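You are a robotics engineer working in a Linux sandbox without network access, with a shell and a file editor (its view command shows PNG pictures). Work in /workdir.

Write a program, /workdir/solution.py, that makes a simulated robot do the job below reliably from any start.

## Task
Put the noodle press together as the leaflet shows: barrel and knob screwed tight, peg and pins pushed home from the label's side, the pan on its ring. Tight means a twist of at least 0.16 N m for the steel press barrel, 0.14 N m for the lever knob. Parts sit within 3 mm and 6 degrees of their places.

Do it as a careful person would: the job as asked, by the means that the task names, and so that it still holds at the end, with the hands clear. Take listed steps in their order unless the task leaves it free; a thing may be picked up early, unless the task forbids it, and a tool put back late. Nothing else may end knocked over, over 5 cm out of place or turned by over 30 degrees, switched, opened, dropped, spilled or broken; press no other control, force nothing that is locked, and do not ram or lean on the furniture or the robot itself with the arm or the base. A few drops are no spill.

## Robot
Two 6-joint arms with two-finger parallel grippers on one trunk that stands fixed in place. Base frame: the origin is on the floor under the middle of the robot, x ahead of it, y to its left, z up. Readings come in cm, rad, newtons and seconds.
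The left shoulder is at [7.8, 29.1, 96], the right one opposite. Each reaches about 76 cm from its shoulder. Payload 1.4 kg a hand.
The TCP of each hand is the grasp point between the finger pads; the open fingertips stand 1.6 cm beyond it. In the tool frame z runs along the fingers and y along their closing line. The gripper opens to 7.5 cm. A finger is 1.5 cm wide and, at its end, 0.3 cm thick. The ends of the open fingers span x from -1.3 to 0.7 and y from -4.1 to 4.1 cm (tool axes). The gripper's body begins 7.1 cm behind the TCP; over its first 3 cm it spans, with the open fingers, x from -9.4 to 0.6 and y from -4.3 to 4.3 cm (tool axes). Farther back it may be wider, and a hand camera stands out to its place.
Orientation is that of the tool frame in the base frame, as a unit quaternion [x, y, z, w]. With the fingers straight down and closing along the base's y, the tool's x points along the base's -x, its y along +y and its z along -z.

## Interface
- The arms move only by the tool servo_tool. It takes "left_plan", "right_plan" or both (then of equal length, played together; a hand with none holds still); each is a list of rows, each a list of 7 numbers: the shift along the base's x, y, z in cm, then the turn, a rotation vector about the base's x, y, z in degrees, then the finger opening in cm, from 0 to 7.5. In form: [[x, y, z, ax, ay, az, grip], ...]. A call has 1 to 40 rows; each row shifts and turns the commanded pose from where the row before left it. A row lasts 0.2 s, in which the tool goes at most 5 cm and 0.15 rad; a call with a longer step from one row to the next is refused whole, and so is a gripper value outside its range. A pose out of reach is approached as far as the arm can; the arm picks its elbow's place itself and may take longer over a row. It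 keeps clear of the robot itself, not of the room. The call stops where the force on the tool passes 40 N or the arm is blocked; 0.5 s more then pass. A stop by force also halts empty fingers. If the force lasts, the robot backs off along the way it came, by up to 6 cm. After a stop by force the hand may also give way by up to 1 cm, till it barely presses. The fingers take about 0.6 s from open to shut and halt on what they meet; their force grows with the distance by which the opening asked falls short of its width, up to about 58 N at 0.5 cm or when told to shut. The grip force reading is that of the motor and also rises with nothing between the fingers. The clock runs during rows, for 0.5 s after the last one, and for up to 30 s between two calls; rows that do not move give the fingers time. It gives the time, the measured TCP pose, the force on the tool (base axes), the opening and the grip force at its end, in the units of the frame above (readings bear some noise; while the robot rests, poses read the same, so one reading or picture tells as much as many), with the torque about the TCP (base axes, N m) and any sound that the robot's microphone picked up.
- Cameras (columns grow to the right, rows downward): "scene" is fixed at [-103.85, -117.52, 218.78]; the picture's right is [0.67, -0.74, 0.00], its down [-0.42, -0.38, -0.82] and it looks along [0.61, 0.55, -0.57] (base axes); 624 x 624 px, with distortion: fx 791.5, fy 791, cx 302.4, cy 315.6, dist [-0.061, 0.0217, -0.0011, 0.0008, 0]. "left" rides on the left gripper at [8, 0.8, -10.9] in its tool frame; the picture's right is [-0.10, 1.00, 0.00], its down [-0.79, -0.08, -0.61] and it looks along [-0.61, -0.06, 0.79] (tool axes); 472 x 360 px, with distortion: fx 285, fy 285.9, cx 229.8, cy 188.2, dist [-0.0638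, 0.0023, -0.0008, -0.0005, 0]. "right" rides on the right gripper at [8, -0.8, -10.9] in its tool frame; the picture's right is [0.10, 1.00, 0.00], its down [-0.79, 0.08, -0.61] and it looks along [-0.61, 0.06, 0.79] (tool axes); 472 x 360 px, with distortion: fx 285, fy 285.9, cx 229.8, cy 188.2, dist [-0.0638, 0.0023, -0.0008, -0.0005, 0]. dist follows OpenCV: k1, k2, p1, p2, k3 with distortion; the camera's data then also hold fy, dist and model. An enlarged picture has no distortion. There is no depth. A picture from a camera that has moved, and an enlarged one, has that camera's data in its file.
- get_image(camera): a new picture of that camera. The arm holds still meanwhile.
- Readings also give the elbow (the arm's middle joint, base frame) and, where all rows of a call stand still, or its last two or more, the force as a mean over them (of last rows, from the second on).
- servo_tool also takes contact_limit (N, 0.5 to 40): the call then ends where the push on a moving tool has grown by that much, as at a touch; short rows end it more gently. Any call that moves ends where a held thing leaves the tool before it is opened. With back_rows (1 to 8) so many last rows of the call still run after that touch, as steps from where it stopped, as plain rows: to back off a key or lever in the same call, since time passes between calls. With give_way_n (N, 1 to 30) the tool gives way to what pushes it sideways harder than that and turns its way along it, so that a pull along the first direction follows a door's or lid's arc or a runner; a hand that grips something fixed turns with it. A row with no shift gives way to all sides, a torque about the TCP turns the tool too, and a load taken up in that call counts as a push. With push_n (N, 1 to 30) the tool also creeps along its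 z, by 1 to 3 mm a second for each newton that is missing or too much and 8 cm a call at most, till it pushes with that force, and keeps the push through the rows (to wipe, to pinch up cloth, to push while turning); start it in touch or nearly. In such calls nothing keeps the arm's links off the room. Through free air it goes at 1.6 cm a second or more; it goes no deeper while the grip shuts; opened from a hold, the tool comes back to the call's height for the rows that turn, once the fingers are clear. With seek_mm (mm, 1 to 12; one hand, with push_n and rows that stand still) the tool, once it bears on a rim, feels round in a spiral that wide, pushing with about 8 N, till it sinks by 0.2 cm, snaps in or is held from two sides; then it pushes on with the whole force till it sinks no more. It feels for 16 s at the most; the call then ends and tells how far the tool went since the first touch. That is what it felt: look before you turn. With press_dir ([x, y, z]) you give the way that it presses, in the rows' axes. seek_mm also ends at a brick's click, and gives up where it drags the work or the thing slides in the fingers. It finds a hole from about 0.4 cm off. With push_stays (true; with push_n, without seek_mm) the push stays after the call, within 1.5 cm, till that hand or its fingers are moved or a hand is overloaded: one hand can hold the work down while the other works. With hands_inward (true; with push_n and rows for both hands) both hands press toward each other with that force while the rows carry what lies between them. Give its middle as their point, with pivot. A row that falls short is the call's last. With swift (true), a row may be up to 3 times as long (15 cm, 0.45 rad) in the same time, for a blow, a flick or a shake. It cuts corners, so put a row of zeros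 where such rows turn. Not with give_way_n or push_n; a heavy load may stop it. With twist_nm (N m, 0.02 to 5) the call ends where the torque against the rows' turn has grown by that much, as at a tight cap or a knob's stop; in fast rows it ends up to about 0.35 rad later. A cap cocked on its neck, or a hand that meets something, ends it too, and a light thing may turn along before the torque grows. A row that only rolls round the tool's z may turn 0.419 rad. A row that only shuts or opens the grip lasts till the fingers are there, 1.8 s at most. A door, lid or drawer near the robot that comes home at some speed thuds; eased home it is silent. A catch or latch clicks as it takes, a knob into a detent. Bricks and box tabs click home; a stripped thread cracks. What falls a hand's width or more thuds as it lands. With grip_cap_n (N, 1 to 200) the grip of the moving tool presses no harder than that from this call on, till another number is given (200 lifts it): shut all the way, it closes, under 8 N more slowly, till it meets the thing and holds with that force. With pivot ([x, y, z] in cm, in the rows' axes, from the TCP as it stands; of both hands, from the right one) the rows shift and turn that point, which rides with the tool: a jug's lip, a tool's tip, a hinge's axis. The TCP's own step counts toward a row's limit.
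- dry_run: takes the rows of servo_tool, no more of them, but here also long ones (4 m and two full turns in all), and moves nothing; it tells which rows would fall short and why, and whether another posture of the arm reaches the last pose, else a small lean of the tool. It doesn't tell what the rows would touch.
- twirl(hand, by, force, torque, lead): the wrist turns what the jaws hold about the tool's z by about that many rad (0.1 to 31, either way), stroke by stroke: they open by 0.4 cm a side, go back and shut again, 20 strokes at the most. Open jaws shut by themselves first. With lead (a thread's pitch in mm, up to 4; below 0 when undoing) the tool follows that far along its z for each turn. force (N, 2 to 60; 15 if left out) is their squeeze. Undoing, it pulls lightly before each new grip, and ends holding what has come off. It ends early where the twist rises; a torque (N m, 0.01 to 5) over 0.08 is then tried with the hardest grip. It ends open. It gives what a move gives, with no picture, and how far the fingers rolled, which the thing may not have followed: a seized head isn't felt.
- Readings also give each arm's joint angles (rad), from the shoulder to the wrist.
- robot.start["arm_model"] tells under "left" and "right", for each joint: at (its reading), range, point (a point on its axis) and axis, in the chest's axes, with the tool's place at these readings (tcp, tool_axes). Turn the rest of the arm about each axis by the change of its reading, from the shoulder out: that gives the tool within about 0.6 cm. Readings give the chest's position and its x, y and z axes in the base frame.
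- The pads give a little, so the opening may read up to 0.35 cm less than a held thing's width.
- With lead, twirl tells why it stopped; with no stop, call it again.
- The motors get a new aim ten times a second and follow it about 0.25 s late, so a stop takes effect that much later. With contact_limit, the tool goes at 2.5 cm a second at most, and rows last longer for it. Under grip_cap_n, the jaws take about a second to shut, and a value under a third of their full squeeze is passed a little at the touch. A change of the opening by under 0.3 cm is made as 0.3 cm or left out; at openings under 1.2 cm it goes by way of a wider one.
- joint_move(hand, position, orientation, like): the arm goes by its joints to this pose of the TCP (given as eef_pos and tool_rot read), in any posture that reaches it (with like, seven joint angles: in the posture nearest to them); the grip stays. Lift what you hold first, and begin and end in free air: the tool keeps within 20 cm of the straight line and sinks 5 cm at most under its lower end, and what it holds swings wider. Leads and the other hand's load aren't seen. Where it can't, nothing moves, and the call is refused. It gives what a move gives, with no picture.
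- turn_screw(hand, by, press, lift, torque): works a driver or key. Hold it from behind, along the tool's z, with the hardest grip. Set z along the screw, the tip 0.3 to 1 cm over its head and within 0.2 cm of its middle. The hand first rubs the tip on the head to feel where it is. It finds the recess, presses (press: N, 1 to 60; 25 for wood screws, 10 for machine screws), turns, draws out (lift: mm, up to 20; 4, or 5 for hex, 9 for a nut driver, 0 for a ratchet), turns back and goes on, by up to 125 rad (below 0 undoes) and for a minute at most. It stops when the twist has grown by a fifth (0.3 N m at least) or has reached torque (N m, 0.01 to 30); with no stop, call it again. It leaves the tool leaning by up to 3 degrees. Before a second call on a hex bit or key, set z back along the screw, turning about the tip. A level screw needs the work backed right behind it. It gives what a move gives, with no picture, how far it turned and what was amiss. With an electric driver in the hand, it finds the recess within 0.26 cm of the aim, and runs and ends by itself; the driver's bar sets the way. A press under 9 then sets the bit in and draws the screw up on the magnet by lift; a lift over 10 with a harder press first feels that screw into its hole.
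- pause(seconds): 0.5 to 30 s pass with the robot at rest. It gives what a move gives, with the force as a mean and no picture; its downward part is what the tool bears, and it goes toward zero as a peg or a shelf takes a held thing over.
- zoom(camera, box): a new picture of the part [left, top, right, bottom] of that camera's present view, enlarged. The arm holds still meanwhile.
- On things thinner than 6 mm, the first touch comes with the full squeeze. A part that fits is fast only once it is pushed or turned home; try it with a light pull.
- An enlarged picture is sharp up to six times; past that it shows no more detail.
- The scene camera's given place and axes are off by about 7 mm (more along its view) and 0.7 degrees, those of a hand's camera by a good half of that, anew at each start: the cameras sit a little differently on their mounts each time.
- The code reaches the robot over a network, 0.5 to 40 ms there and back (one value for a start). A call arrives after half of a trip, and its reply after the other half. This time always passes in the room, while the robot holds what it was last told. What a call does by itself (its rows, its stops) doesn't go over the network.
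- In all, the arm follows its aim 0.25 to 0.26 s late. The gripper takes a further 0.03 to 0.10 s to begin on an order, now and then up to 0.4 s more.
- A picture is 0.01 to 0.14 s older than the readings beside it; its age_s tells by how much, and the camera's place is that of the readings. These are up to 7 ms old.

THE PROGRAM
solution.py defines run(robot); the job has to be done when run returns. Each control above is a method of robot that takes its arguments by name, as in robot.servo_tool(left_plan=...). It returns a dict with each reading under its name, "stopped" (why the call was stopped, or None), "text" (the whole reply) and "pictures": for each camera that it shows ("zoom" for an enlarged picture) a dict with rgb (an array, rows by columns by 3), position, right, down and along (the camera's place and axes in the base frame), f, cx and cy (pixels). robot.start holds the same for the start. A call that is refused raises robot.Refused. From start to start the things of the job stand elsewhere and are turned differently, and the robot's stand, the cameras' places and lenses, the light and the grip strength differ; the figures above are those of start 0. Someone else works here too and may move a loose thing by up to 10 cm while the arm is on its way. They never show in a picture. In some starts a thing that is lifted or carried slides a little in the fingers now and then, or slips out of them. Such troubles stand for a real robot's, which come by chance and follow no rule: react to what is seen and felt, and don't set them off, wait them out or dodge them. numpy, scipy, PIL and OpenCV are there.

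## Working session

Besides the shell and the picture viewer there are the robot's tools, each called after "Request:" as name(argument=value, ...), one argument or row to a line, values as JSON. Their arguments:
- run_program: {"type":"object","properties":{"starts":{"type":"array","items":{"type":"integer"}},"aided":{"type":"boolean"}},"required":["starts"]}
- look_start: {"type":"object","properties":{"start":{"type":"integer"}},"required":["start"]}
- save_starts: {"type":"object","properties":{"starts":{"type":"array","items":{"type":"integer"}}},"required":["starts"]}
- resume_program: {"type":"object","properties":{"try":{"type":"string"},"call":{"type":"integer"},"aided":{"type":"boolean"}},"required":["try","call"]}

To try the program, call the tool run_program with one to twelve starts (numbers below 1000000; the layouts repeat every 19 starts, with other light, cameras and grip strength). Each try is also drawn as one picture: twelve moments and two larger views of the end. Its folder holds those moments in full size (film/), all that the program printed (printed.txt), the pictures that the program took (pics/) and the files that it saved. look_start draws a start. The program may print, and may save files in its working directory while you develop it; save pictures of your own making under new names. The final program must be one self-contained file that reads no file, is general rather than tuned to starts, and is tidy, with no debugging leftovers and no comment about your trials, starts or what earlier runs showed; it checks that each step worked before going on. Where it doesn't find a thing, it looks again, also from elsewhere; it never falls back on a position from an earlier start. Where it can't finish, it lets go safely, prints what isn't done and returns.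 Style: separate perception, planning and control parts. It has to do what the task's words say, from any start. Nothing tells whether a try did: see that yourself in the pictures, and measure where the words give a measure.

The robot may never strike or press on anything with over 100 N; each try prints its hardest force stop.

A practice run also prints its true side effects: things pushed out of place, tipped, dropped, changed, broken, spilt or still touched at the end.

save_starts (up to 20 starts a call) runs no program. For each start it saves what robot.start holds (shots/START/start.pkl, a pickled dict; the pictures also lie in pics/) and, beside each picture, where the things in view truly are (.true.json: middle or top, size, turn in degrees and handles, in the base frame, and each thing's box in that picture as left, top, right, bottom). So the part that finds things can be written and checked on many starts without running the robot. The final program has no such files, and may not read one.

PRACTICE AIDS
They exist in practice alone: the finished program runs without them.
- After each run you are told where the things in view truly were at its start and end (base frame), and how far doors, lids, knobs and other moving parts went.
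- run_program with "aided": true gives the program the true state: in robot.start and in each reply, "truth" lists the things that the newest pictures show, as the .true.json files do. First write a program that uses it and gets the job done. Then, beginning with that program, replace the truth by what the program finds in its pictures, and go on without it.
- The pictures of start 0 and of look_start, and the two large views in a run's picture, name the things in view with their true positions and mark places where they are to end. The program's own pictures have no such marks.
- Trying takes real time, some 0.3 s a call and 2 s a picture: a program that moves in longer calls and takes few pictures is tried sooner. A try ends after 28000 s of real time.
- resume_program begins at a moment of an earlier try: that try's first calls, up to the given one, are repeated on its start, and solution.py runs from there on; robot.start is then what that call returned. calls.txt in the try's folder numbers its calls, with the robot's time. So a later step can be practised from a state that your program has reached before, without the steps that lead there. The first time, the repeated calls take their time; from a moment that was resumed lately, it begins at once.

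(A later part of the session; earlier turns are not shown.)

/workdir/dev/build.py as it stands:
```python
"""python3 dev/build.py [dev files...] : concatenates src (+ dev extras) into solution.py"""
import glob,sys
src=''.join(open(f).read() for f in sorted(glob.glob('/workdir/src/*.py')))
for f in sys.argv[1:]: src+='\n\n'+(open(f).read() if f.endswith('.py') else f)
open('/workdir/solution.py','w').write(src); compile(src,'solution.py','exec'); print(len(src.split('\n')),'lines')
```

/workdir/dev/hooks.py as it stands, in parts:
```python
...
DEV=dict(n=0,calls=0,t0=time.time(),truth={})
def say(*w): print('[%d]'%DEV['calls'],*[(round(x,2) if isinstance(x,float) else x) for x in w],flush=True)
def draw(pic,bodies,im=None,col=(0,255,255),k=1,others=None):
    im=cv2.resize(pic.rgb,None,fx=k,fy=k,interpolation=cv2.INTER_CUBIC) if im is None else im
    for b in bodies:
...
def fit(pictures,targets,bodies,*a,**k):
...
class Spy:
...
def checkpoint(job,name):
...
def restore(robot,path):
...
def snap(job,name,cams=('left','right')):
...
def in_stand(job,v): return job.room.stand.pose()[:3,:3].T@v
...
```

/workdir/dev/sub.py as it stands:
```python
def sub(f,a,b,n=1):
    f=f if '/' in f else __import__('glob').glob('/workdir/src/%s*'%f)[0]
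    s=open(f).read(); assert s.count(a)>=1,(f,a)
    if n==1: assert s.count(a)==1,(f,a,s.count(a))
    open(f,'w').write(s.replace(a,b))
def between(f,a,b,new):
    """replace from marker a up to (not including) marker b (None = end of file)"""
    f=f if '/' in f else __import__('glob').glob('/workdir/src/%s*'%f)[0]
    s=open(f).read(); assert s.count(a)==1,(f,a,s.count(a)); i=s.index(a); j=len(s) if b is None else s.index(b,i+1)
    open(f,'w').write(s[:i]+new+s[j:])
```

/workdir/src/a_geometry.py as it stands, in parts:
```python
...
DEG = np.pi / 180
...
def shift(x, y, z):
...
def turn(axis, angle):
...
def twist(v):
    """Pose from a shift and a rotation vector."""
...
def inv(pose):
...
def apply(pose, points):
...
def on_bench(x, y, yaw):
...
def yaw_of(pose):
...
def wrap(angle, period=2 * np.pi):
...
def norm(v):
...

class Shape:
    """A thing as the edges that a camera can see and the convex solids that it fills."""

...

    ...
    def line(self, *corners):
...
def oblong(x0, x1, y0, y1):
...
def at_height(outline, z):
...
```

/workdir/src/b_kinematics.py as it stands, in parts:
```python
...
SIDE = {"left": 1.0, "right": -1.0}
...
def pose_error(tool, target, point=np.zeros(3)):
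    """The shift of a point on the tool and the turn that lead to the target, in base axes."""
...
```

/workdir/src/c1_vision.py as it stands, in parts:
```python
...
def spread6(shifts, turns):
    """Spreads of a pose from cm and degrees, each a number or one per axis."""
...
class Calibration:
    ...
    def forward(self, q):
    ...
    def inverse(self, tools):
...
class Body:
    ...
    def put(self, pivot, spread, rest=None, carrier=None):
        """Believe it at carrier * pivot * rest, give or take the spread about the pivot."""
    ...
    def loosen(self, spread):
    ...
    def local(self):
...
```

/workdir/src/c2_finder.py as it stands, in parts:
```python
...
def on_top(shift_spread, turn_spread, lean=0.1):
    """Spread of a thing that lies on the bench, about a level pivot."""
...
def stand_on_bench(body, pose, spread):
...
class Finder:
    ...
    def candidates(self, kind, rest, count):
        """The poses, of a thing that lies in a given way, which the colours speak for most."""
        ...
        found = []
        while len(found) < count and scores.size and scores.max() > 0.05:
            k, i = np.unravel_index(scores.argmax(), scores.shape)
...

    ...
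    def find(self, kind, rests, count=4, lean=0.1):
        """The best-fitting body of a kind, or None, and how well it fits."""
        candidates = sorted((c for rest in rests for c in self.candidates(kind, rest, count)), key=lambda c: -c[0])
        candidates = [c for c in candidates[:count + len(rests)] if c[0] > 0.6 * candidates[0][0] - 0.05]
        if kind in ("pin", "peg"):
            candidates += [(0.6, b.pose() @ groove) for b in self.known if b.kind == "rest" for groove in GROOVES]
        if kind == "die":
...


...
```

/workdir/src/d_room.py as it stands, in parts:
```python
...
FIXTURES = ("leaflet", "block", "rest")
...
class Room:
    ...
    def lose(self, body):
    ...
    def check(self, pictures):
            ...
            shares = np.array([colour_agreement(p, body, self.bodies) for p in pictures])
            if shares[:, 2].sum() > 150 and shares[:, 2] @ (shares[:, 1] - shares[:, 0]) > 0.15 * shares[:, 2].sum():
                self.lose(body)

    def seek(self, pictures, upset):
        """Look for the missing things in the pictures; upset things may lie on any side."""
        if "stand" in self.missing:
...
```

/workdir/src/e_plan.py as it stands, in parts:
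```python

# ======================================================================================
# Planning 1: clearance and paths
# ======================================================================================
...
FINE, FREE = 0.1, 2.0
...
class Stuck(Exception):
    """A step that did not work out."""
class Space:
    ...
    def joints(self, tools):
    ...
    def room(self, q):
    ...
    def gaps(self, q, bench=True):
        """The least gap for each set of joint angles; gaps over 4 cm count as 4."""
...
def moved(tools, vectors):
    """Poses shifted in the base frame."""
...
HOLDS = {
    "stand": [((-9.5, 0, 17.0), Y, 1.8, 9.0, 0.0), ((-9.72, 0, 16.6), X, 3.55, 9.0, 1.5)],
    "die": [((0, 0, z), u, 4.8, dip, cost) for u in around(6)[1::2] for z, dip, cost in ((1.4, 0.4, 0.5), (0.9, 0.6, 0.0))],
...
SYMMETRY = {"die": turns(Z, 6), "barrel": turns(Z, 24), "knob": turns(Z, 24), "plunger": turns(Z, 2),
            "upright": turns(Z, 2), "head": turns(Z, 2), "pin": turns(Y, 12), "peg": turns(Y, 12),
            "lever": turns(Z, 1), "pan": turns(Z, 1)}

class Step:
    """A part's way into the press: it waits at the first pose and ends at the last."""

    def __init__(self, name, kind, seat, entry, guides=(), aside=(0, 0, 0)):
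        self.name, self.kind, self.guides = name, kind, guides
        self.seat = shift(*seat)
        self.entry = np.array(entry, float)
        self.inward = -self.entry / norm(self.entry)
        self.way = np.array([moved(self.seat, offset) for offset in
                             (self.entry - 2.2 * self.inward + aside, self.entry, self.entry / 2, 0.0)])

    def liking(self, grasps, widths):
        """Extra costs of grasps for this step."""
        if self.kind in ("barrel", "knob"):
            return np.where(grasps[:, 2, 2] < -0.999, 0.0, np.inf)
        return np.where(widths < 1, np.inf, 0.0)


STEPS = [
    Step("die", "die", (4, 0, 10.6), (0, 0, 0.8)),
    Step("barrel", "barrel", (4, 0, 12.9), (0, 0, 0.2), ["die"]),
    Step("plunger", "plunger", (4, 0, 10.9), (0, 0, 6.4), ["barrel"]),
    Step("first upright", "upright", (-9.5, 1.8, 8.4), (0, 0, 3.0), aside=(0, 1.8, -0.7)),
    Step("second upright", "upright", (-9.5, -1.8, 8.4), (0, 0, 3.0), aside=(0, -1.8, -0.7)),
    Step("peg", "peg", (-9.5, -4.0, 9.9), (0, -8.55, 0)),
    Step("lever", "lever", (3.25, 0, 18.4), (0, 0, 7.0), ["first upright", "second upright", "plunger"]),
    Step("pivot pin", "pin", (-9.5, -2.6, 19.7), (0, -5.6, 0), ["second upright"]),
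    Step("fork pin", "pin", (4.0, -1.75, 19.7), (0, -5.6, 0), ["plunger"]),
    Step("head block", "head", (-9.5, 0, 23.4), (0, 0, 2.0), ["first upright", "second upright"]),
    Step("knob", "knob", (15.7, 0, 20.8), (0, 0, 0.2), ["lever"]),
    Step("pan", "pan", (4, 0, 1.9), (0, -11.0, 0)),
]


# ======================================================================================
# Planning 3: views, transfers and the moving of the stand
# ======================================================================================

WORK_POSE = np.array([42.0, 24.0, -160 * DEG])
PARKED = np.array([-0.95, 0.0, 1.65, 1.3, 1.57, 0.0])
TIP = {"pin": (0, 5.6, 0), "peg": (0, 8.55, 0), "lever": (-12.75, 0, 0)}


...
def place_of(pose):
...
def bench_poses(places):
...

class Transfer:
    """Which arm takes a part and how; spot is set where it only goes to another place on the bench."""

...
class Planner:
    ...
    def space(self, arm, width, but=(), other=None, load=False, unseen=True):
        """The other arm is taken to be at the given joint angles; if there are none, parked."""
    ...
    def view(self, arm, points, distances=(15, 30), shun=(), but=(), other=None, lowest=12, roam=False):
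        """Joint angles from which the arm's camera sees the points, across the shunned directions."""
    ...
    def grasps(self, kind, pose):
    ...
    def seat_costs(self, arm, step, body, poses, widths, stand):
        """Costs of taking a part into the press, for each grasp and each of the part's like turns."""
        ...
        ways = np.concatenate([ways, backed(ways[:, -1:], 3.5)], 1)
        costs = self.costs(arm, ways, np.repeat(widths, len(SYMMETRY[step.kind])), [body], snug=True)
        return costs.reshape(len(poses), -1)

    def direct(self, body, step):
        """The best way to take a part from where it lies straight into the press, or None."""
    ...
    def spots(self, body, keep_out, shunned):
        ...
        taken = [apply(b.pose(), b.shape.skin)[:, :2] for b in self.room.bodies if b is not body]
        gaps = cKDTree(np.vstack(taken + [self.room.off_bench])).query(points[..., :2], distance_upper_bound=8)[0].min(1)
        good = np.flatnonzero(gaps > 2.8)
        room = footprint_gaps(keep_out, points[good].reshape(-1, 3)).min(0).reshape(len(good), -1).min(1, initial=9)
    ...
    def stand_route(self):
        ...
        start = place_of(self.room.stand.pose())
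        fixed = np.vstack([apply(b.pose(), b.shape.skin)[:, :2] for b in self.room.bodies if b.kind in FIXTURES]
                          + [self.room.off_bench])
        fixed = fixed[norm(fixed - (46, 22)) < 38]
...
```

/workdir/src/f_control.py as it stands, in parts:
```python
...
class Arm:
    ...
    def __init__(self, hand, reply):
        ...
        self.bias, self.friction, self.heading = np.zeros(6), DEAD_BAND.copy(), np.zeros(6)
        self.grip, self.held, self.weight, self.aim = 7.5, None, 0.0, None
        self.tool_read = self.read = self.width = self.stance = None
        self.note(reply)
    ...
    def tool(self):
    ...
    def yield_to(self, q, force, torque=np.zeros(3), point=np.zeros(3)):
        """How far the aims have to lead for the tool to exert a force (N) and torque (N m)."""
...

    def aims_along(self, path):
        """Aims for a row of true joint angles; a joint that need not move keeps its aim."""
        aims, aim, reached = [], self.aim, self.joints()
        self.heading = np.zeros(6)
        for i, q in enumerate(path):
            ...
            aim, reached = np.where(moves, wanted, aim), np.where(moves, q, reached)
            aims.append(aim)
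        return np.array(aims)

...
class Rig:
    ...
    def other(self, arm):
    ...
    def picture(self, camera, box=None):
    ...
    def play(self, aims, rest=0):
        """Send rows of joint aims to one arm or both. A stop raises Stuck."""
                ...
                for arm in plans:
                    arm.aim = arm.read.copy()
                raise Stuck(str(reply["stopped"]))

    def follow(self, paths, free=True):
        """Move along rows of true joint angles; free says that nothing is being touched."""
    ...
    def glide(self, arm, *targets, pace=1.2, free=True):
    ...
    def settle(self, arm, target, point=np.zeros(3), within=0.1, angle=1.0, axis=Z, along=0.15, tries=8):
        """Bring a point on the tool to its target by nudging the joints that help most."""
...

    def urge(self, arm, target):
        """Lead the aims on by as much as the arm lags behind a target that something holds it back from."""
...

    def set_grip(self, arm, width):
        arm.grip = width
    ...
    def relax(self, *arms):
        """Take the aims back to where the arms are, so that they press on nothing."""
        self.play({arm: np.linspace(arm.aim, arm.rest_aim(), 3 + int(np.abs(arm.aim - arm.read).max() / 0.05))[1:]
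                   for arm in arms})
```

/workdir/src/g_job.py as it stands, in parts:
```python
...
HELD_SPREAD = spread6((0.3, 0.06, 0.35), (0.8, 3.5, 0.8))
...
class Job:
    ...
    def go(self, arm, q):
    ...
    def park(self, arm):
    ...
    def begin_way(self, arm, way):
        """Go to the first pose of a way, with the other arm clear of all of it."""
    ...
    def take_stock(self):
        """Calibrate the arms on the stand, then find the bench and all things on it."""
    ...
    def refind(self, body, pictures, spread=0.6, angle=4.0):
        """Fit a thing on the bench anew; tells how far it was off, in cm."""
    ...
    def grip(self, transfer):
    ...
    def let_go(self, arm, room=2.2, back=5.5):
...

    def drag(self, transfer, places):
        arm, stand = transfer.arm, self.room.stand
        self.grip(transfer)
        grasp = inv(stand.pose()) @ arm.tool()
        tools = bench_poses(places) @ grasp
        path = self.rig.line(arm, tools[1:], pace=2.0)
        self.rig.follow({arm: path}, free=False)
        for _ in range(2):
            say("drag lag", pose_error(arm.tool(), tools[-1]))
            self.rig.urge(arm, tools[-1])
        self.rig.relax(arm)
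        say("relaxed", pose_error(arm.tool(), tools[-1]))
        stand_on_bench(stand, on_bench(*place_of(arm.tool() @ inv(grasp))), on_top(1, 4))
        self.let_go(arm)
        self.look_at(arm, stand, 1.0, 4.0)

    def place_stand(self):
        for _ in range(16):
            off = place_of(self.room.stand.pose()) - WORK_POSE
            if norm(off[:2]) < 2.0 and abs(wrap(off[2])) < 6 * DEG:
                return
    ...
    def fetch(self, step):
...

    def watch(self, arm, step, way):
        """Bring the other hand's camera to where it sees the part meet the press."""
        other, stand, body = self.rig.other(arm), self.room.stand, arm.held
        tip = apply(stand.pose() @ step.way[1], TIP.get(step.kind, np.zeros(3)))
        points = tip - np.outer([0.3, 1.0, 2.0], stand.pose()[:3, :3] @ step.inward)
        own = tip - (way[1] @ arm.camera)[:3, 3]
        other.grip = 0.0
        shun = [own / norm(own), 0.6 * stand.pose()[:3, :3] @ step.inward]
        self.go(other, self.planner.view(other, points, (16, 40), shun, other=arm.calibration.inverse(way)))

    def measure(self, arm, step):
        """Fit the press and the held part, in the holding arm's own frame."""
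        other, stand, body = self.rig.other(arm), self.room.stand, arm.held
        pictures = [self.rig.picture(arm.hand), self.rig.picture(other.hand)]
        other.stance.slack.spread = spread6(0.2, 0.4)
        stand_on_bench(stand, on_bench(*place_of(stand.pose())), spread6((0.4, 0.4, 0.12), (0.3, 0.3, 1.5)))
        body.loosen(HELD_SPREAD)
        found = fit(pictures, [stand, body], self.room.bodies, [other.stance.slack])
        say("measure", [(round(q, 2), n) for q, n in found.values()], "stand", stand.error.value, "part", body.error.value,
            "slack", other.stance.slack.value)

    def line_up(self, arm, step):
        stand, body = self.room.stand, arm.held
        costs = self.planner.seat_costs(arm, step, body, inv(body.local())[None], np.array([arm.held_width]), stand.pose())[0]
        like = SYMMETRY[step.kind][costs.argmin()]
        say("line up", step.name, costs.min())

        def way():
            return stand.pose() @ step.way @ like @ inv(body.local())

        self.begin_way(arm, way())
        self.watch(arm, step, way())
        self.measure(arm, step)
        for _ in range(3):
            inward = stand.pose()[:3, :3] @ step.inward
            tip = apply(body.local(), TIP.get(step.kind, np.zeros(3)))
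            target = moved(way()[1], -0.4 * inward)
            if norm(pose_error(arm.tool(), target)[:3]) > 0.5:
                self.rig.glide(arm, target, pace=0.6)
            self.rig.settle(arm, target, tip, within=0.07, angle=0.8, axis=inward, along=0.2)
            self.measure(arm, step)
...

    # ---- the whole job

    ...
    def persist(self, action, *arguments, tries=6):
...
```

View /workdir/runs/017_start7/film.png

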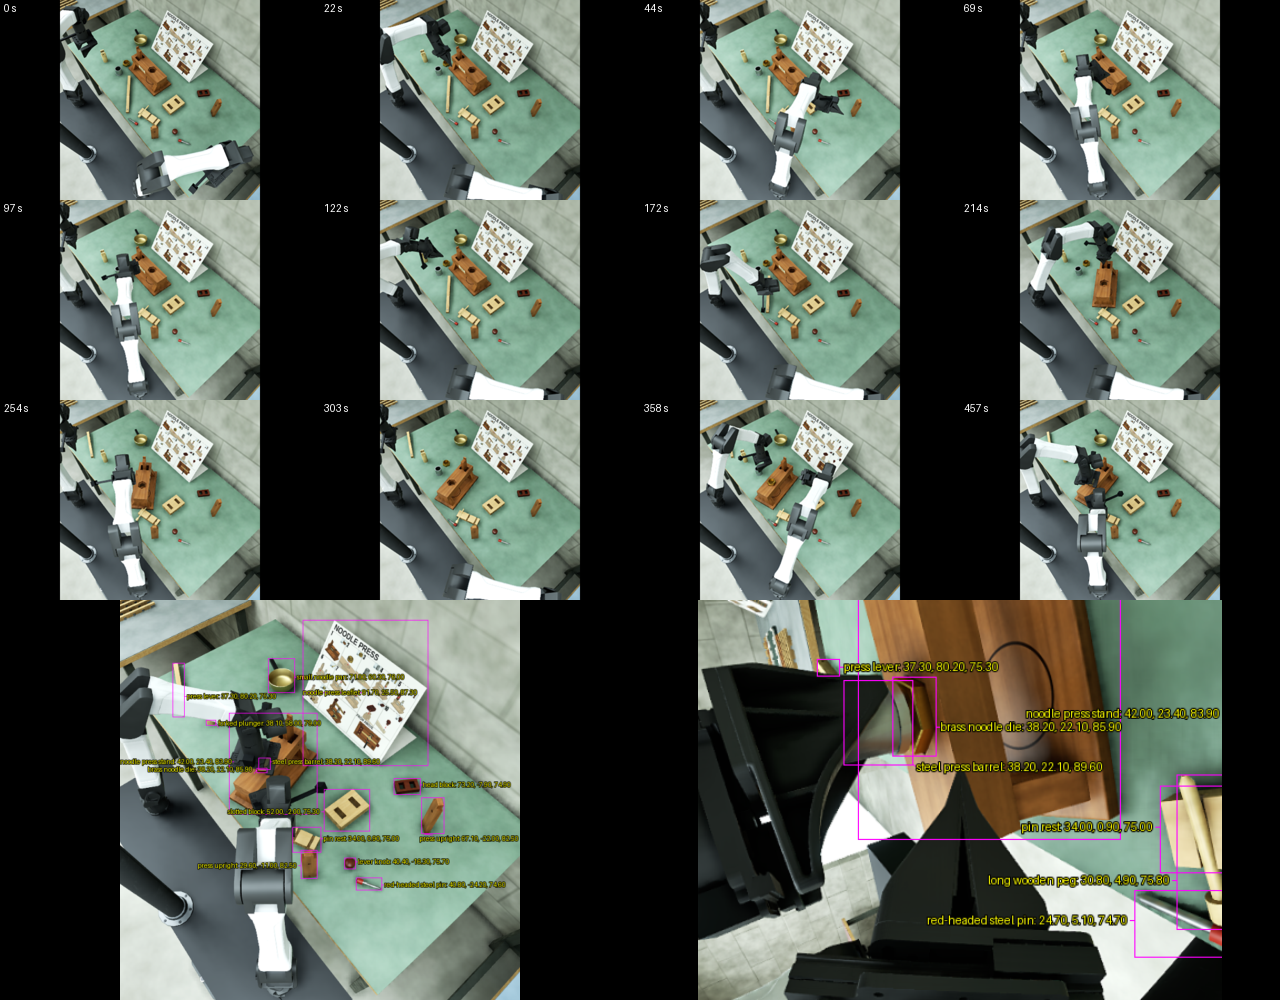

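```bash
cd /workdir && sed -n 186,196p runs/017_start7/calls.txt | cut -c1-150; cat > dev/exp2.py <<'EOF'
def rolls(job,arm,tool):
    a=np.arange(-60,61)*0.1; space=job.planner.space(arm,arm.width+1.2,[arm.held] if arm.held else ())
    q=space.joints(np.array([tool@turn(Z,t) for t in a])); ok=(space.room(q)>0.1); ok[ok]=space.gaps(q[ok])>0.1
    ok[1:]&=np.abs(np.diff(np.nan_to_num(q),axis=0)).max(1)<0.5
    lo=hi=60
    while lo>0 and ok[lo-1]: lo-=1
    while hi<120 and ok[hi+1]: hi+=1
    return a[lo],a[hi]
def run(robot):
    robot=Spy(robot); job=restore(robot,'/workdir/runs/017_start7/ck_barrel.pkl'); rig=job.rig
    arm,goal,inward,like=job.x; body=arm.held
    try:
        job.park(rig.other(arm))
        seat=goal@body.local(); 
        lo,hi=rolls(job,arm,goal); say('range',lo,hi)
        def at(t,dz=0): return moved(seat@turn(Z,-t)@inv(body.local()),dz*Z)
        rig.glide(arm,*[at(t,.7) for t in np.linspace(0,lo,5)],pace=2.0)
        rig.settle(arm,at(lo,.6),apply(body.local(),np.zeros(3)),within=.07,angle=.8,along=.2)
        rig.glide(arm,at(lo,.1),pace=.3,free=False)
        def log(n): e=pose_error(goal,arm.tool()); say(n,'at',e[:3],'yaw %.2f'%yaw_of(arm.tool()),'F',arm.force,'T',arm.torque,'lag',(arm.aim-arm.read)*100,'w',arm.width)
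        for k in range(6):
            h=(arm.tool()-goal)[2,3]
            for t0,t1 in zip(np.linspace(lo,hi,4),np.linspace(lo,hi,4)[1:]):
                path=arm.calibration.inverse(np.array([at(t,h) for t in np.linspace(t0,t1,int((t1-t0)/.1)+2)]))
                aims=arm.aims_along(path)+np.array([arm.yield_to(q,-5*Z) for q in path])
                rig.play({arm:aims}); log('stroke %d'%k)
            h=(arm.tool()-goal)[2,3]
            rig.relax(arm); arm.held=None; rig.set_grip(arm,5.7)
            if k in(0,5): snap(job,'s%d'%k)
            rig.follow({arm:arm.calibration.inverse(np.array([at(t,h) for t in np.linspace(hi,lo,int((hi-lo)/.12)+2)]))}); log('back')
            rig.set_grip(arm,0); log('shut')
    except Exception: traceback.print_exc(file=__import__('sys').stdout)
EOF
python3 dev/build.py dev/hooks.py dev/exp2.py
```

```text
186 380.8 s servo_tool
187 380.8 s get_image
188 380.8 s get_image
189 381.9 s servo_tool
190 382.9 s servo_tool
191 384.0 s servo_tool
192 385.3 s servo_tool
193 385.4 s get_image
194 385.4 s get_image
195 456.9 s twirl
196 456.9 s get_image
2292 lines
```

Request:
resume_program(
  try="017_start7",
  call=188,
)

```text
start 7: the program ran to its end; ended at 394 s after 2 calls; force stops 0; side effects: none; picture: runs/018_start7/film.png
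truly, at the start (base frame, cm): noodle press stand middle [54.3, 26.0, 83.9], turned -91.0 degrees; brass noodle die middle [48.4, 45.5, 75.2], turned -9.0 degrees; forked plunger middle [38.1, 58.0, 79.0], turned 164.0 degrees; press upright middle [67.1, -22.0, 82.5], turned 57.0 degrees; press upright middle [29.6, -11.0, 82.5], turned 147.0 degrees; head block middle [73.2, -7.9, 74.9], turned -122.0 degrees; press lever middle [34.8, 23.2, 75.3], turned -128.0 degrees; long wooden peg middle [34.6, 6.2, 75.6], turned -76.0 degrees; red-headed steel pin middle [40.8, -24.2, 74.6], turned -149.0 degrees; red-headed steel pin middle [25.4, 5.2, 74.6], turned 16.0 degrees; small noodle pan middle [71.0, 60.3, 76.0], turned 163.0 degrees; steel press barrel middle [39.7, 42.1, 76.5], turned 150.0 degrees; lever knob middle [40.4, -16.3, 75.7], turned -119.0 degrees
truly, at the end (base frame, cm): noodle press stand middle [42.7, 23.8, 83.9], turned -142.0 degrees; brass noodle die middle [39.8, 21.8, 87.0], turned 35.0 degrees; forked plunger middle [38.1, 58.0, 79.0], turned 164.0 degrees; press upright middle [67.1, -22.0, 82.5], turned 57.0 degrees; press upright middle [29.6, -11.0, 82.5], turned 147.0 degrees; head block middle [73.2, -7.9, 74.9], turned -122.0 degrees; press lever middle [37.3, 80.2, 75.3], turned -112.0 degrees; long wooden peg middle [30.8, 4.9, 75.8], turned -66.0 degrees; red-headed steel pin middle [40.8, -24.2, 74.6], turned -149.0 degrees; red-headed steel pin middle [24.7, 5.1, 74.7], turned 20.0 degrees; small noodle pan middle [71.0, 60.3, 76.0], turned 163.0 degrees; steel press barrel middle [40.5, 23.7, 90.1], turned 69.0 degrees; lever knob middle [40.4, -16.3, 75.7], turned -119.0 degrees; pin rest middle [34.0, 0.9, 75.0],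 turned -65.0 degrees; slotted block middle [52.0, -2.0, 75.3], turned -90.0 degrees; noodle press leaflet middle [81.7, 25.5, 87.3], turned -90.0 degrees
[189] range -3.8 0.3
[190] !! [] stopped in row 25 (left hand): the held thing left the tool; the commanded pose is now the measured one
Traceback (most recent call last):
  File "solution.py", line 2276, in run
    rig.glide(arm,*[at(t,.7) for t in np.linspace(0,lo,5)],pace=2.0)
    ~~~~~~~~~^^^^^^^^^^^^^^^^^^^^^^^^^^^^^^^^^^^^^^^^^^^^^^^^^^^^^^^
  File "solution.py", line 1821, in glide
    self.follow({arm: self.line(arm, targets, pace)}, free)
    ~~~~~~~~~~~^^^^^^^^^^^^^^^^^^^^^^^^^^^^^^^^^^^^^^^^^^^^
  File "solution.py", line 1800, in follow
    self.play({arm: arm.aims_along(path) for arm, path in paths.items()}, rest=int(free))
    ~~~~~~~~~^^^^^^^^^^^^^^^^^^^^^^^^^^^^^^^^^^^^^^^^^^^^^^^^^^^^^^^^^^^^^^^^^^^^^^^^^^^^
  File "solution.py", line 1795, in play
    raise Stuck(str(reply["stopped"]))
<run_path>.Stuck: stopped in row 25 (left hand): the held thing left the tool; the commanded pose is now the measured one
```

View /workdir/runs/018_start7/film.png

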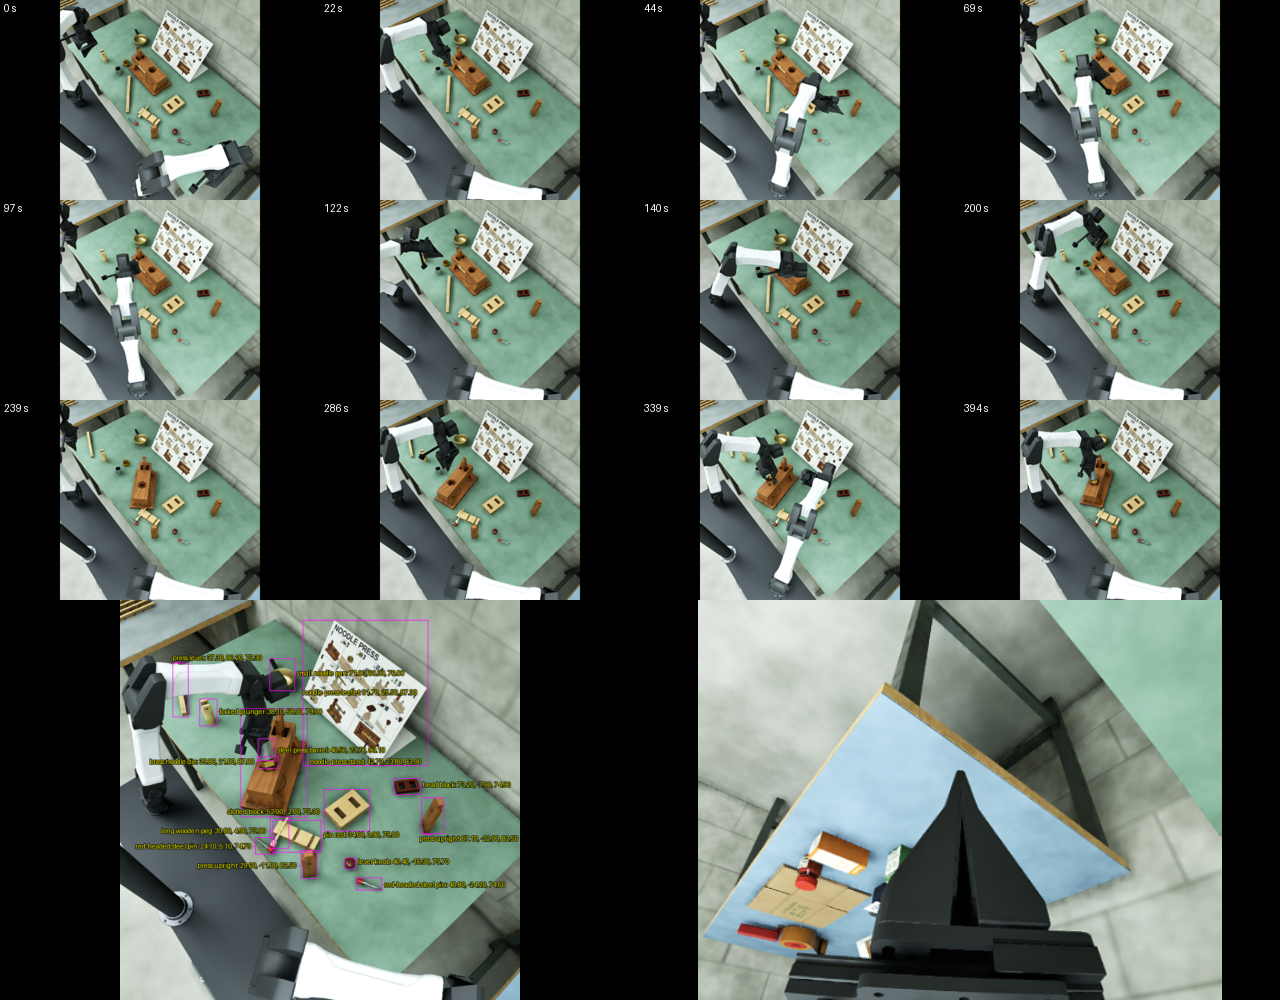

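```bash
cd /workdir
cat > /tmp/e1.py <<'EOF'
exec(open('/workdir/dev/sub.py').read())
# --- perception fixes
sub('d','''            if shares[:, 2].sum() > 150 and shares[:, 2] @ (shares[:, 1] - shares[:, 0]) > 0.15 * shares[:, 2].sum():
                self.lose(body)
''','''            if shares[:, 2].sum() > 150 and shares[:, 2] @ (shares[:, 1] - shares[:, 0]) > 0.15 * shares[:, 2].sum():
                stand_on_bench(body, body.pose(), on_top(0.5, 3))
                if fit([p for p, share in zip(pictures, shares) if share[2] > 30], [body], self.bodies)[body][0] < 0.42:
                    self.lose(body)
''')
between('c2','        candidates = sorted(','        if kind in ("pin", "peg"):','''        candidates = [(colour + 0.6 * (rest is rests[0]), pose) for rest in rests
                      for colour, pose in self.candidates(kind, rest, count if rest is rests[0] else 2)]
''')
sub('c2','(0.6, b.pose() @ groove)','(1.2, b.pose() @ groove)')
sub('c2','''        while len(found) < count and scores.size and scores.max() > 0.05:''','''        least = max(0.05, 0.6 * scores.max(initial=0) - 0.05)
        while len(found) < count and scores.max(initial=0) > least:''')
# --- planning
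sub('e',', ((-9.72, 0, 16.6), X, 3.55, 9.0, 1.5)]',']')
between('e','class Step:','# ======================================================================================\n# Planning 3','''class Step:
    """A part's way into the press: it waits at the first pose, hovers, enters, and ends at the last."""

    def __init__(self, name, kind, seat, entry, guides=(), hover=0.45, aside=(0, 0, 0)):
        self.name, self.kind, self.guides, self.hover = name, kind, guides, hover
        self.seat, self.depth = shift(*seat), norm(entry)
        self.inward = -np.array(entry) / self.depth
        self.tip = np.array(TIPS.get(kind, (0, 0, 0)), float)
        self.way = np.array([moved(self.seat, offset) for offset in
                             (entry - 2.2 * self.inward + aside, entry - hover * self.inward, np.divide(entry, 2), 0.0)])

    def liking(self, grasps, widths):
        """Extra costs of grasps for this step."""
        if self.kind in SCREWED:
            return np.where(grasps[:, 2, 2] < -0.999, 0.0, np.inf)
        return np.where(widths < 1, np.inf, 0.0)


SCREWED = ("barrel", "knob")
TIPS = {"pin": (0, 5.6, 0), "peg": (0, 8.55, 0), "lever": (-12.75, 0, 0)}
UPRIGHTS = ["first upright", "second upright"]
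STEPS = [
    Step("die", "die", (4, 0, 10.6), (0, 0, 0.8)),
    Step("barrel", "barrel", (4, 0, 12.3), (0, 0, 0.8), ["die"], hover=1.0),
    Step("plunger", "plunger", (4, 0, 10.9), (0, 0, 6.4), ["barrel"]),
    Step("first upright", "upright", (-9.5, 1.8, 8.4), (0, 0, 3.0), aside=(0, 1.8, -0.7)),
    Step("second upright", "upright", (-9.5, -1.8, 8.4), (0, 0, 3.0), aside=(0, -1.8, -0.7)),
    Step("peg", "peg", (-9.5, -4.0, 9.9), (0, -8.55, 0)),
    Step("lever", "lever", (3.25, 0, 18.4), (0, 0, 7.0), UPRIGHTS),
    Step("pivot pin", "pin", (-9.5, -2.6, 19.7), (0, -5.6, 0), ["second upright"]),
    Step("fork pin", "pin", (4.0, -1.75, 19.7), (0, -5.6, 0), ["plunger"]),
    Step("head block", "head", (-9.5, 0, 23.4), (0, 0, 2.0), UPRIGHTS),
    Step("knob", "knob", (15.7, 0, 20.0), (0, 0, 1.0), ["lever"], hover=1.0),
    Step("pan", "pan", (4, 0, 1.9), (0, -11.0, 0)),
]


''')
sub('e','TIP = {"pin": (0, 5.6, 0), "peg": (0, 8.55, 0), "lever": (-12.75, 0, 0)}\n','')
sub('e','''        costs = self.costs(arm, ways, np.repeat(widths, len(SYMMETRY[step.kind])), [body], snug=True)
''','''        costs = self.costs(arm, ways, np.repeat(widths, len(SYMMETRY[step.kind])), [body], snug=True)
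        if step.kind in SCREWED:
            costs += np.nan_to_num(2 - SIDE[arm.hand] * arm.calibration.inverse(ways[:, 1])[:, 5])
''')
sub('e','''    def direct(self, body, step):''','''    def roll_range(self, arm, tool, width, but):
        """How far the tool can roll back and on about its own z."""
        angles, space = np.arange(-45, 46) * 0.1, self.space(arm, width, but)
        q = space.joints(np.array([tool @ turn(Z, a) for a in angles]))
        good = space.room(q) > 0.1
        good[good] = space.gaps(q[good]) > FINE
        good[1:] &= np.abs(np.diff(np.nan_to_num(q), axis=0)).max(1) < 0.5
        return -0.1 * np.cumprod(good[44::-1]).sum(), 0.1 * np.cumprod(good[46:]).sum()

    def direct(self, body, step):''')
sub('e','''                          + [self.room.off_bench])
''','''                          + [self.room.off_bench + 5 * unit(self.room.off_bench - WORK_POSE[:2])])
''')
sub('e','''        fixed = np.vstack([apply(b.pose(), b.shape.skin)[:, :2] for b in self.room.bodies if b.kind in FIXTURES]
''','''        fixed = np.vstack([apply(b.pose(), b.shape.skin)[:, :2] for b in self.room.bodies if b.kind in FIXTURES]
''')
sub('a','''class Shape:''','''def unit(v):
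    return v / norm(v)[..., None]


class Shape:''')
sub('e','''class Transfer:''','''def sliding_wrenches(poses, points):
    """The forces (N), and torques (N m) about the given points, that slide the stand through its poses."""
    feet = np.array([apply(pose, at_height(oblong(-15, 15, -7.5, 7.5), 0)) for pose in poses])
    forces = 1.0 * unit(np.gradient(feet, axis=0) * (1, 1, 0) + 1e-9)
    return np.hstack([forces.sum(1), np.cross(feet - points[:, None], forces).sum(1) * (0, 0, 0.01)])


class Transfer:''')
# --- control
sub('f','''        self.grip, self.held, self.weight, self.aim = 7.5, None, 0.0, None
''','''        self.grip, self.aim, self.pressing = 7.5, None, np.zeros(6)
        self.held, self.held_width, self.weight = None, 0.0, 0.0
''')
sub('f','''    def aims_along(self, path):
        """Aims for a row of true joint angles; a joint that need not move keeps its aim."""
        aims, aim, reached = [], self.aim, self.joints()
''','''    def aims_along(self, path, wrenches=np.zeros(6)):
        """Aims for rows of true joint angles and of wrenches; a joint that need not move keeps its aim."""
        aims, aim, reached = [], self.aim - self.pressing, self.joints()
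        wrenches = np.broadcast_to(wrenches, np.shape(path))
''')
sub('f','''            aims.append(aim)
''','''            self.pressing = self.yield_to(q, wrenches[i, :3], wrenches[i, 3:]) if wrenches[i].any() else np.zeros(6)
            aims.append(aim + self.pressing)
''')
sub('f','''                    arm.aim = arm.read.copy()
                raise''','''                    arm.aim, arm.pressing = arm.read.copy(), np.zeros(6)
                raise''')
between('f','    def urge(','    def set_grip','''    def press(self, arm, path, wrenches):
        """Move along rows of true joint angles against something that takes the given wrenches."""
        self.play({arm: arm.aims_along(path, wrenches)})

''')
sub('f','''                   for arm in arms})''','''                   for arm in arms})
        for arm in arms:
            arm.pressing = np.zeros(6)''')
between('g','    def drag(','    def place_stand','''    def drag(self, transfer, places):
        """Slide the stand by its post, stretch by stretch, with a look after each."""
        arm, stand = transfer.arm, self.room.stand
        self.grip(transfer)
        try:
            for stretch in np.array_split(places[1:], len(places) // 7 + 1) + [places[-1:]]:
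                grasp = inv(stand.pose()) @ arm.tool()
                path = self.rig.line(arm, bench_poses(stretch) @ grasp, pace=1.5)
                tools = arm.calibration.forward(np.vstack([arm.joints(), path]))
                self.rig.press(arm, path, sliding_wrenches(tools @ inv(grasp), tools[:, :3, 3])[1:])
                say("drag lag", pose_error(arm.tool(), tools[-1]), arm.width)
                stand_on_bench(stand, on_bench(*place_of(arm.tool() @ inv(grasp))), on_top(1, 4))
                self.refind(stand, [self.rig.picture(arm.hand)], 0.5, 3.0)
                if norm((place_of(stand.pose()) - stretch[-1])[:2]) + 15 * abs(wrap(yaw_of(stand.pose()) - stretch[-1][2])) > 4:
                    break
        finally:
            self.let_go(arm)
        self.refind(stand, [self.rig.picture(arm.hand)])

''')
between('g','    def watch(','    # ---- the whole job','''    def watch(self, arm, step, way):
        """Bring the other hand's camera to where it sees the part meet the press."""
        other, stand = self.rig.other(arm), self.room.stand
        tip = apply(stand.pose() @ step.way[1], step.tip)
        points = tip - np.outer([0.0, 0.7, 1.7], stand.pose()[:3, :3] @ step.inward)
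        other.grip = 0.0
        shun = [unit(tip - (way[1] @ arm.camera)[:3, 3]), 0.6 * stand.pose()[:3, :3] @ step.inward]
        self.go(other, self.planner.view(other, points, (16, 40), shun, other=arm.calibration.inverse(way)))

    def measure(self, arm, step, body, spread):
        """Fit the press, the parts that guide a step, and its own part, all as one arm sees them."""
        other, stand = self.rig.other(arm), self.room.stand
        pictures = [self.rig.picture(arm.hand), self.rig.picture(other.hand)]
        other.stance.slack.spread = spread6(0.3, 0.4)
        stand_on_bench(stand, on_bench(*place_of(stand.pose())), spread6((0.4, 0.4, 0.2), (0.3, 0.3, 1.5)))
        body.loosen(spread)
        guides = [self.room.seated[name] for name in step.guides]
        found = fit(pictures, [stand, *guides, body], self.room.bodies, [other.stance.slack])
        say("measure", [(round(q, 2), n) for q, n in found.values()], "stand", stand.error.value, "part", body.error.value,
            "slack", other.stance.slack.value, "guides", self.guidance(step))
        if found[stand][0] < 0.45:
            self.room.lose(stand)
            raise Stuck("the stand is not where it was")
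        return found[body][0]

    def guidance(self, step):
        """How far the parts that guide a step stand off their places, where its part meets them."""
        tip = apply(step.way[1], step.tip)
        guides = [self.room.seated[name] for name in step.guides]
        offset = sum((apply(b.pivot @ twist(b.error.value) @ inv(b.pivot), tip) - tip for b in guides), np.zeros(3))
        return offset / max(len(guides), 1)

    def line_up(self, arm, step):
        """Bring the held part to hover before its place; gives the turn of it that was chosen."""
        stand, body = self.room.stand, arm.held
        costs = self.planner.seat_costs(arm, step, body, inv(body.local())[None], np.array([arm.held_width]), stand.pose())[0]
        like = SYMMETRY[step.kind][costs.argmin()]
        say("line up", step.name, costs.min())
        self.begin_way(arm, self.way(step, body, like))
        self.watch(arm, step, self.way(step, body, like))
        self.measure(arm, step, body, HELD_SPREAD)
        for _ in range(3):
            inward, tip = stand.pose()[:3, :3] @ step.inward, apply(body.local() @ inv(like), step.tip)
            target = self.way(step, body, like)[1]
            if norm(pose_error(arm.tool(), target)[:3]) > 0.5:
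                self.rig.glide(arm, target, pace=0.6)
            self.rig.settle(arm, target, tip, within=0.07, angle=0.8, axis=inward, along=0.2)
            self.measure(arm, step, body, 0.5 * HELD_SPREAD)
            miss = pose_error(arm.tool(), self.way(step, body, like)[1], tip)
            say("miss", in_stand(self, miss[:3]), in_stand(self, miss[3:]) / DEG)
            if norm(np.cross(miss[:3], inward)) < 0.12 and norm(miss[3:]) < 1.5 * DEG:
                break
        return like

    def way(self, step, body, like):
        """The tool's poses on a held part's way into the press."""
        return self.room.stand.pose() @ moved(step.way, self.guidance(step)) @ like @ inv(body.local())

    def seat(self, arm, step, like):
        body = arm.held
        body.put(step.seat, PLAY.get(step.kind, spread6(0.04, 0.3)), like, self.room.stand)
        self.room.seated[step.name] = body

    def slide_in(self, arm, step, like):
        """Move the hovering part in along its axis; gives how far it stays short of its seat."""
        goal, inward = self.way(step, arm.held, like)[-1], self.room.stand.pose()[:3, :3] @ step.inward
        tip = apply(arm.held.local() @ inv(like), step.tip)
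        depths = [d for d in (step.depth - 0.7, step.depth - 1.7, step.depth - 3.2, step.depth - 5.2) if d > 0.4] + [-0.4]
        for depth in depths:
            self.rig.glide(arm, moved(goal, -depth * inward), pace=0.4, free=False)
            miss = pose_error(goal, arm.tool(), tip)
            short = -miss[:3] @ inward
            say("slide", round(depth, 1), "at", in_stand(self, miss[:3]), in_stand(self, miss[3:]) / DEG, "F", in_stand(self, arm.force))
            if short > depth + 0.55:
                break
        return short

    def screw(self, arm, step, like):
        body = arm.held
        goal = self.way(step, body, like)[-1]
        seat, grasp = goal @ body.local(), inv(body.local())
        self.park(self.rig.other(arm))
        back, on = self.planner.roll_range(arm, goal, arm.held_width + 1.2, [body])
        say("range", back, on)

        def arc(a, b):
            height = (arm.tool() - goal)[2, 3]
            return arm.calibration.inverse(np.array([moved(seat @ turn(Z, -t) @ grasp, height * Z)
                                                     for t in np.linspace(a, b, int(abs(b - a) / 0.11) + 2)]))

        def log(n):
            e = pose_error(goal, arm.tool())
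            say(n, 'at', e[:3], 'yaw %.2f' % yaw_of(arm.tool()), 'F', arm.force, 'T', arm.torque, 'lag', (arm.aim - arm.read - arm.pressing) * 100, 'w', arm.width)

        self.rig.glide(arm, moved(goal, (step.depth - 0.3) * Z), pace=0.3, free=False)
        log("down")
        start = 0.0
        for k in range(8):
            tight = False
            for a, b in itertools.pairwise(np.linspace(start, on, 7)):
                self.rig.press(arm, arc(a, b), np.r_[-4 * Z, 0, 0, 0])
                log("stroke %d" % k)
                if abs((arm.aim - arm.read - arm.pressing)[5]) > 0.045:
                    tight = True
                    break
            if tight:
                return
            self.rig.relax(arm)
            self.rig.set_grip(arm, arm.held_width + 1.2)
            self.rig.follow({arm: arc(on, back)}, False)
            self.rig.set_grip(arm, 0.0)
            log("shut")
            start = back

    def install(self, step):
        arm = next((a for a in self.arms.values() if a.held), None) or self.fetch(step)
        body, like = arm.held, self.line_up(arm, step)
        if step.kind in SCREWED:
            self.screw(arm, step, like)
        else:
            short = self.slide_in(arm, step, like)
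            say("inserted", step.name, "short by", short)
            if short > 0.4:
                raise RuntimeError("short")
        self.seat(arm, step, like)
        self.let_go(arm, 0.9, 4.0)
        if step.kind in SCREWED:
            self.watch(arm, step, np.array([arm.tool()] * 2))
        self.measure(arm, step, body, spread6(0.3, 3))
        body.put(step.seat, PLAY.get(step.kind, spread6(0.04, 0.3)), like, self.room.stand)

''')
sub('g','''

def say(''','''PLAY = {"upright": spread6(0.03, (0.6, 0.6, 0.5)), "plunger": spread6(0.04, (0.3, 0.3, 2.5)),
        "lever": spread6((0.15, 0.06, 0.04), (0.5, 0.2, 0.4))}


def say(''')
EOF
python3 /tmp/e1.py
cat > dev/exp1.py <<'EOF'
RESUME=None
def run(robot):
    robot=Spy(robot)
    try:
        if RESUME: job=restore(robot,RESUME); upgrade(job)
        else:
            job=Job(robot); job.take_stock()
            say([(b.kind,place_of(b.pose()).round(2)) for b in job.room.bodies],job.room.missing)
            checkpoint(job,'cal')
        if not job.room.seated: job.persist(job.place_stand); checkpoint(job,'stand')
        for step in STEPS:
            if step.name not in job.room.seated: job.persist(job.install,step); checkpoint(job,step.name)
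    except Exception: traceback.print_exc(limit=-3,file=__import__('sys').stdout)
    print('\n'*1500+'END',DEV['calls'],list(job.room.seated))
def upgrade(job):
    for a in job.arms.values():
        if not hasattr(a,'pressing'): a.pressing=np.zeros(6)
EOF
python3 dev/build.py dev/hooks.py dev/exp1.py "RESUME='/workdir/runs/017_start7/ck_die.pkl'"
```

```text
2387 lines
```

Request:
resume_program(
  try="017_start7",
  call=169,
)

```text
start 7: the program ran to its end; ended at 513 s after 119 calls; force stops 0; side effects: np cheek is still touched; picture: runs/019_start7/film.png
truly, at the start (base frame, cm): noodle press stand middle [54.3, 26.0, 83.9], turned -91.0 degrees; brass noodle die middle [48.4, 45.5, 75.2], turned -9.0 degrees; forked plunger middle [38.1, 58.0, 79.0], turned 164.0 degrees; press upright middle [67.1, -22.0, 82.5], turned 57.0 degrees; press upright middle [29.6, -11.0, 82.5], turned 147.0 degrees; head block middle [73.2, -7.9, 74.9], turned -122.0 degrees; press lever middle [34.8, 23.2, 75.3], turned -128.0 degrees; long wooden peg middle [34.6, 6.2, 75.6], turned -76.0 degrees; red-headed steel pin middle [40.8, -24.2, 74.6], turned -149.0 degrees; red-headed steel pin middle [25.4, 5.2, 74.6], turned 16.0 degrees; small noodle pan middle [71.0, 60.3, 76.0], turned 163.0 degrees; steel press barrel middle [39.7, 42.1, 76.5], turned 150.0 degrees; lever knob middle [40.4, -16.3, 75.7], turned -119.0 degrees
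truly, at the end (base frame, cm): noodle press stand middle [42.0, 23.4, 83.9], turned -162.0 degrees; brass noodle die middle [38.2, 22.1, 85.9], turned 19.0 degrees; forked plunger middle [38.2, 22.1, 90.5], turned -161.0 degrees; press upright middle [67.1, -22.0, 82.5], turned 57.0 degrees; press upright middle [51.0, 24.6, 94.0], turned -161.0 degrees; head block middle [73.2, -7.9, 74.9], turned -122.0 degrees; press lever middle [37.3, 80.2, 75.3], turned -112.0 degrees; long wooden peg middle [30.8, 4.9, 75.8], turned -66.0 degrees; red-headed steel pin middle [40.8, -24.2, 74.6], turned -149.0 degrees; red-headed steel pin middle [24.7, 5.1, 74.7], turned 20.0 degrees; small noodle pan middle [71.0, 60.3, 76.0], turned 163.0 degrees; steel press barrel middle [38.2, 22.1, 89.6], turned 177.0 degrees; lever knob middle [40.4, -16.3, 75.7], turned -119.0 degrees; slotted block middle [52.0, -2.0, 75.3], turned -90.0 degrees; noodle press leaflet middle [81.7, 25.5, 87.3], turned -90.0 degrees; pin rest middle [34.0, 0.9, 75.0], turned -65.0 degrees
 0.11  0.04  0.   -0.   -0.01] part [-0.01 -0.   -0.02  0.   -0.    0.  ] slack [-0.2  -0.09  0.04  0.01  0.01 -0.  ] guides [0. 0. 0.]
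[277] miss [ 0.16 -0.13  0.05] [-1.21 -1.23 -0.25]
[287] measure [(0.69, 369), (0.65, 404)] stand [-0.05 -0.04  0.05  0.   -0.    0.  ] part [ 0.03 -0.02 -0.05  0.   -0.    0.  ] slack [-0.25 -0.1   0.04  0.01  0.   -0.01] guides [0. 0. 0.]
[287] miss [ 0.07 -0.07  0.05] [-0.97 -1.11  0.7 ]
[288] slide 2.3 at [0.5  0.04 3.07] [ 0.54 -0.05 -0.61] F [ 6.65 -3.78 -1.49]
[288] inserted first upright short by 3.07
Traceback (most recent call last):
  File "solution.py", line 2379, in run
    if step.name not in job.room.seated: job.persist(job.install,step); checkpoint(job,step.name)
                                         ~~~~~~~~~~~^^^^^^^^^^^^^^^^^^
  File "solution.py", line 2296, in persist
    return action(*arguments)
  File "solution.py", line 2274, in install
    raise RuntimeError("short")
RuntimeError: short




























































































































































































































































































































































































































































































































































































































































































































































































































































































































































































































































































































































































































































































































































































































































































































































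END 288 ['die', 'barrel', 'plunger']
```

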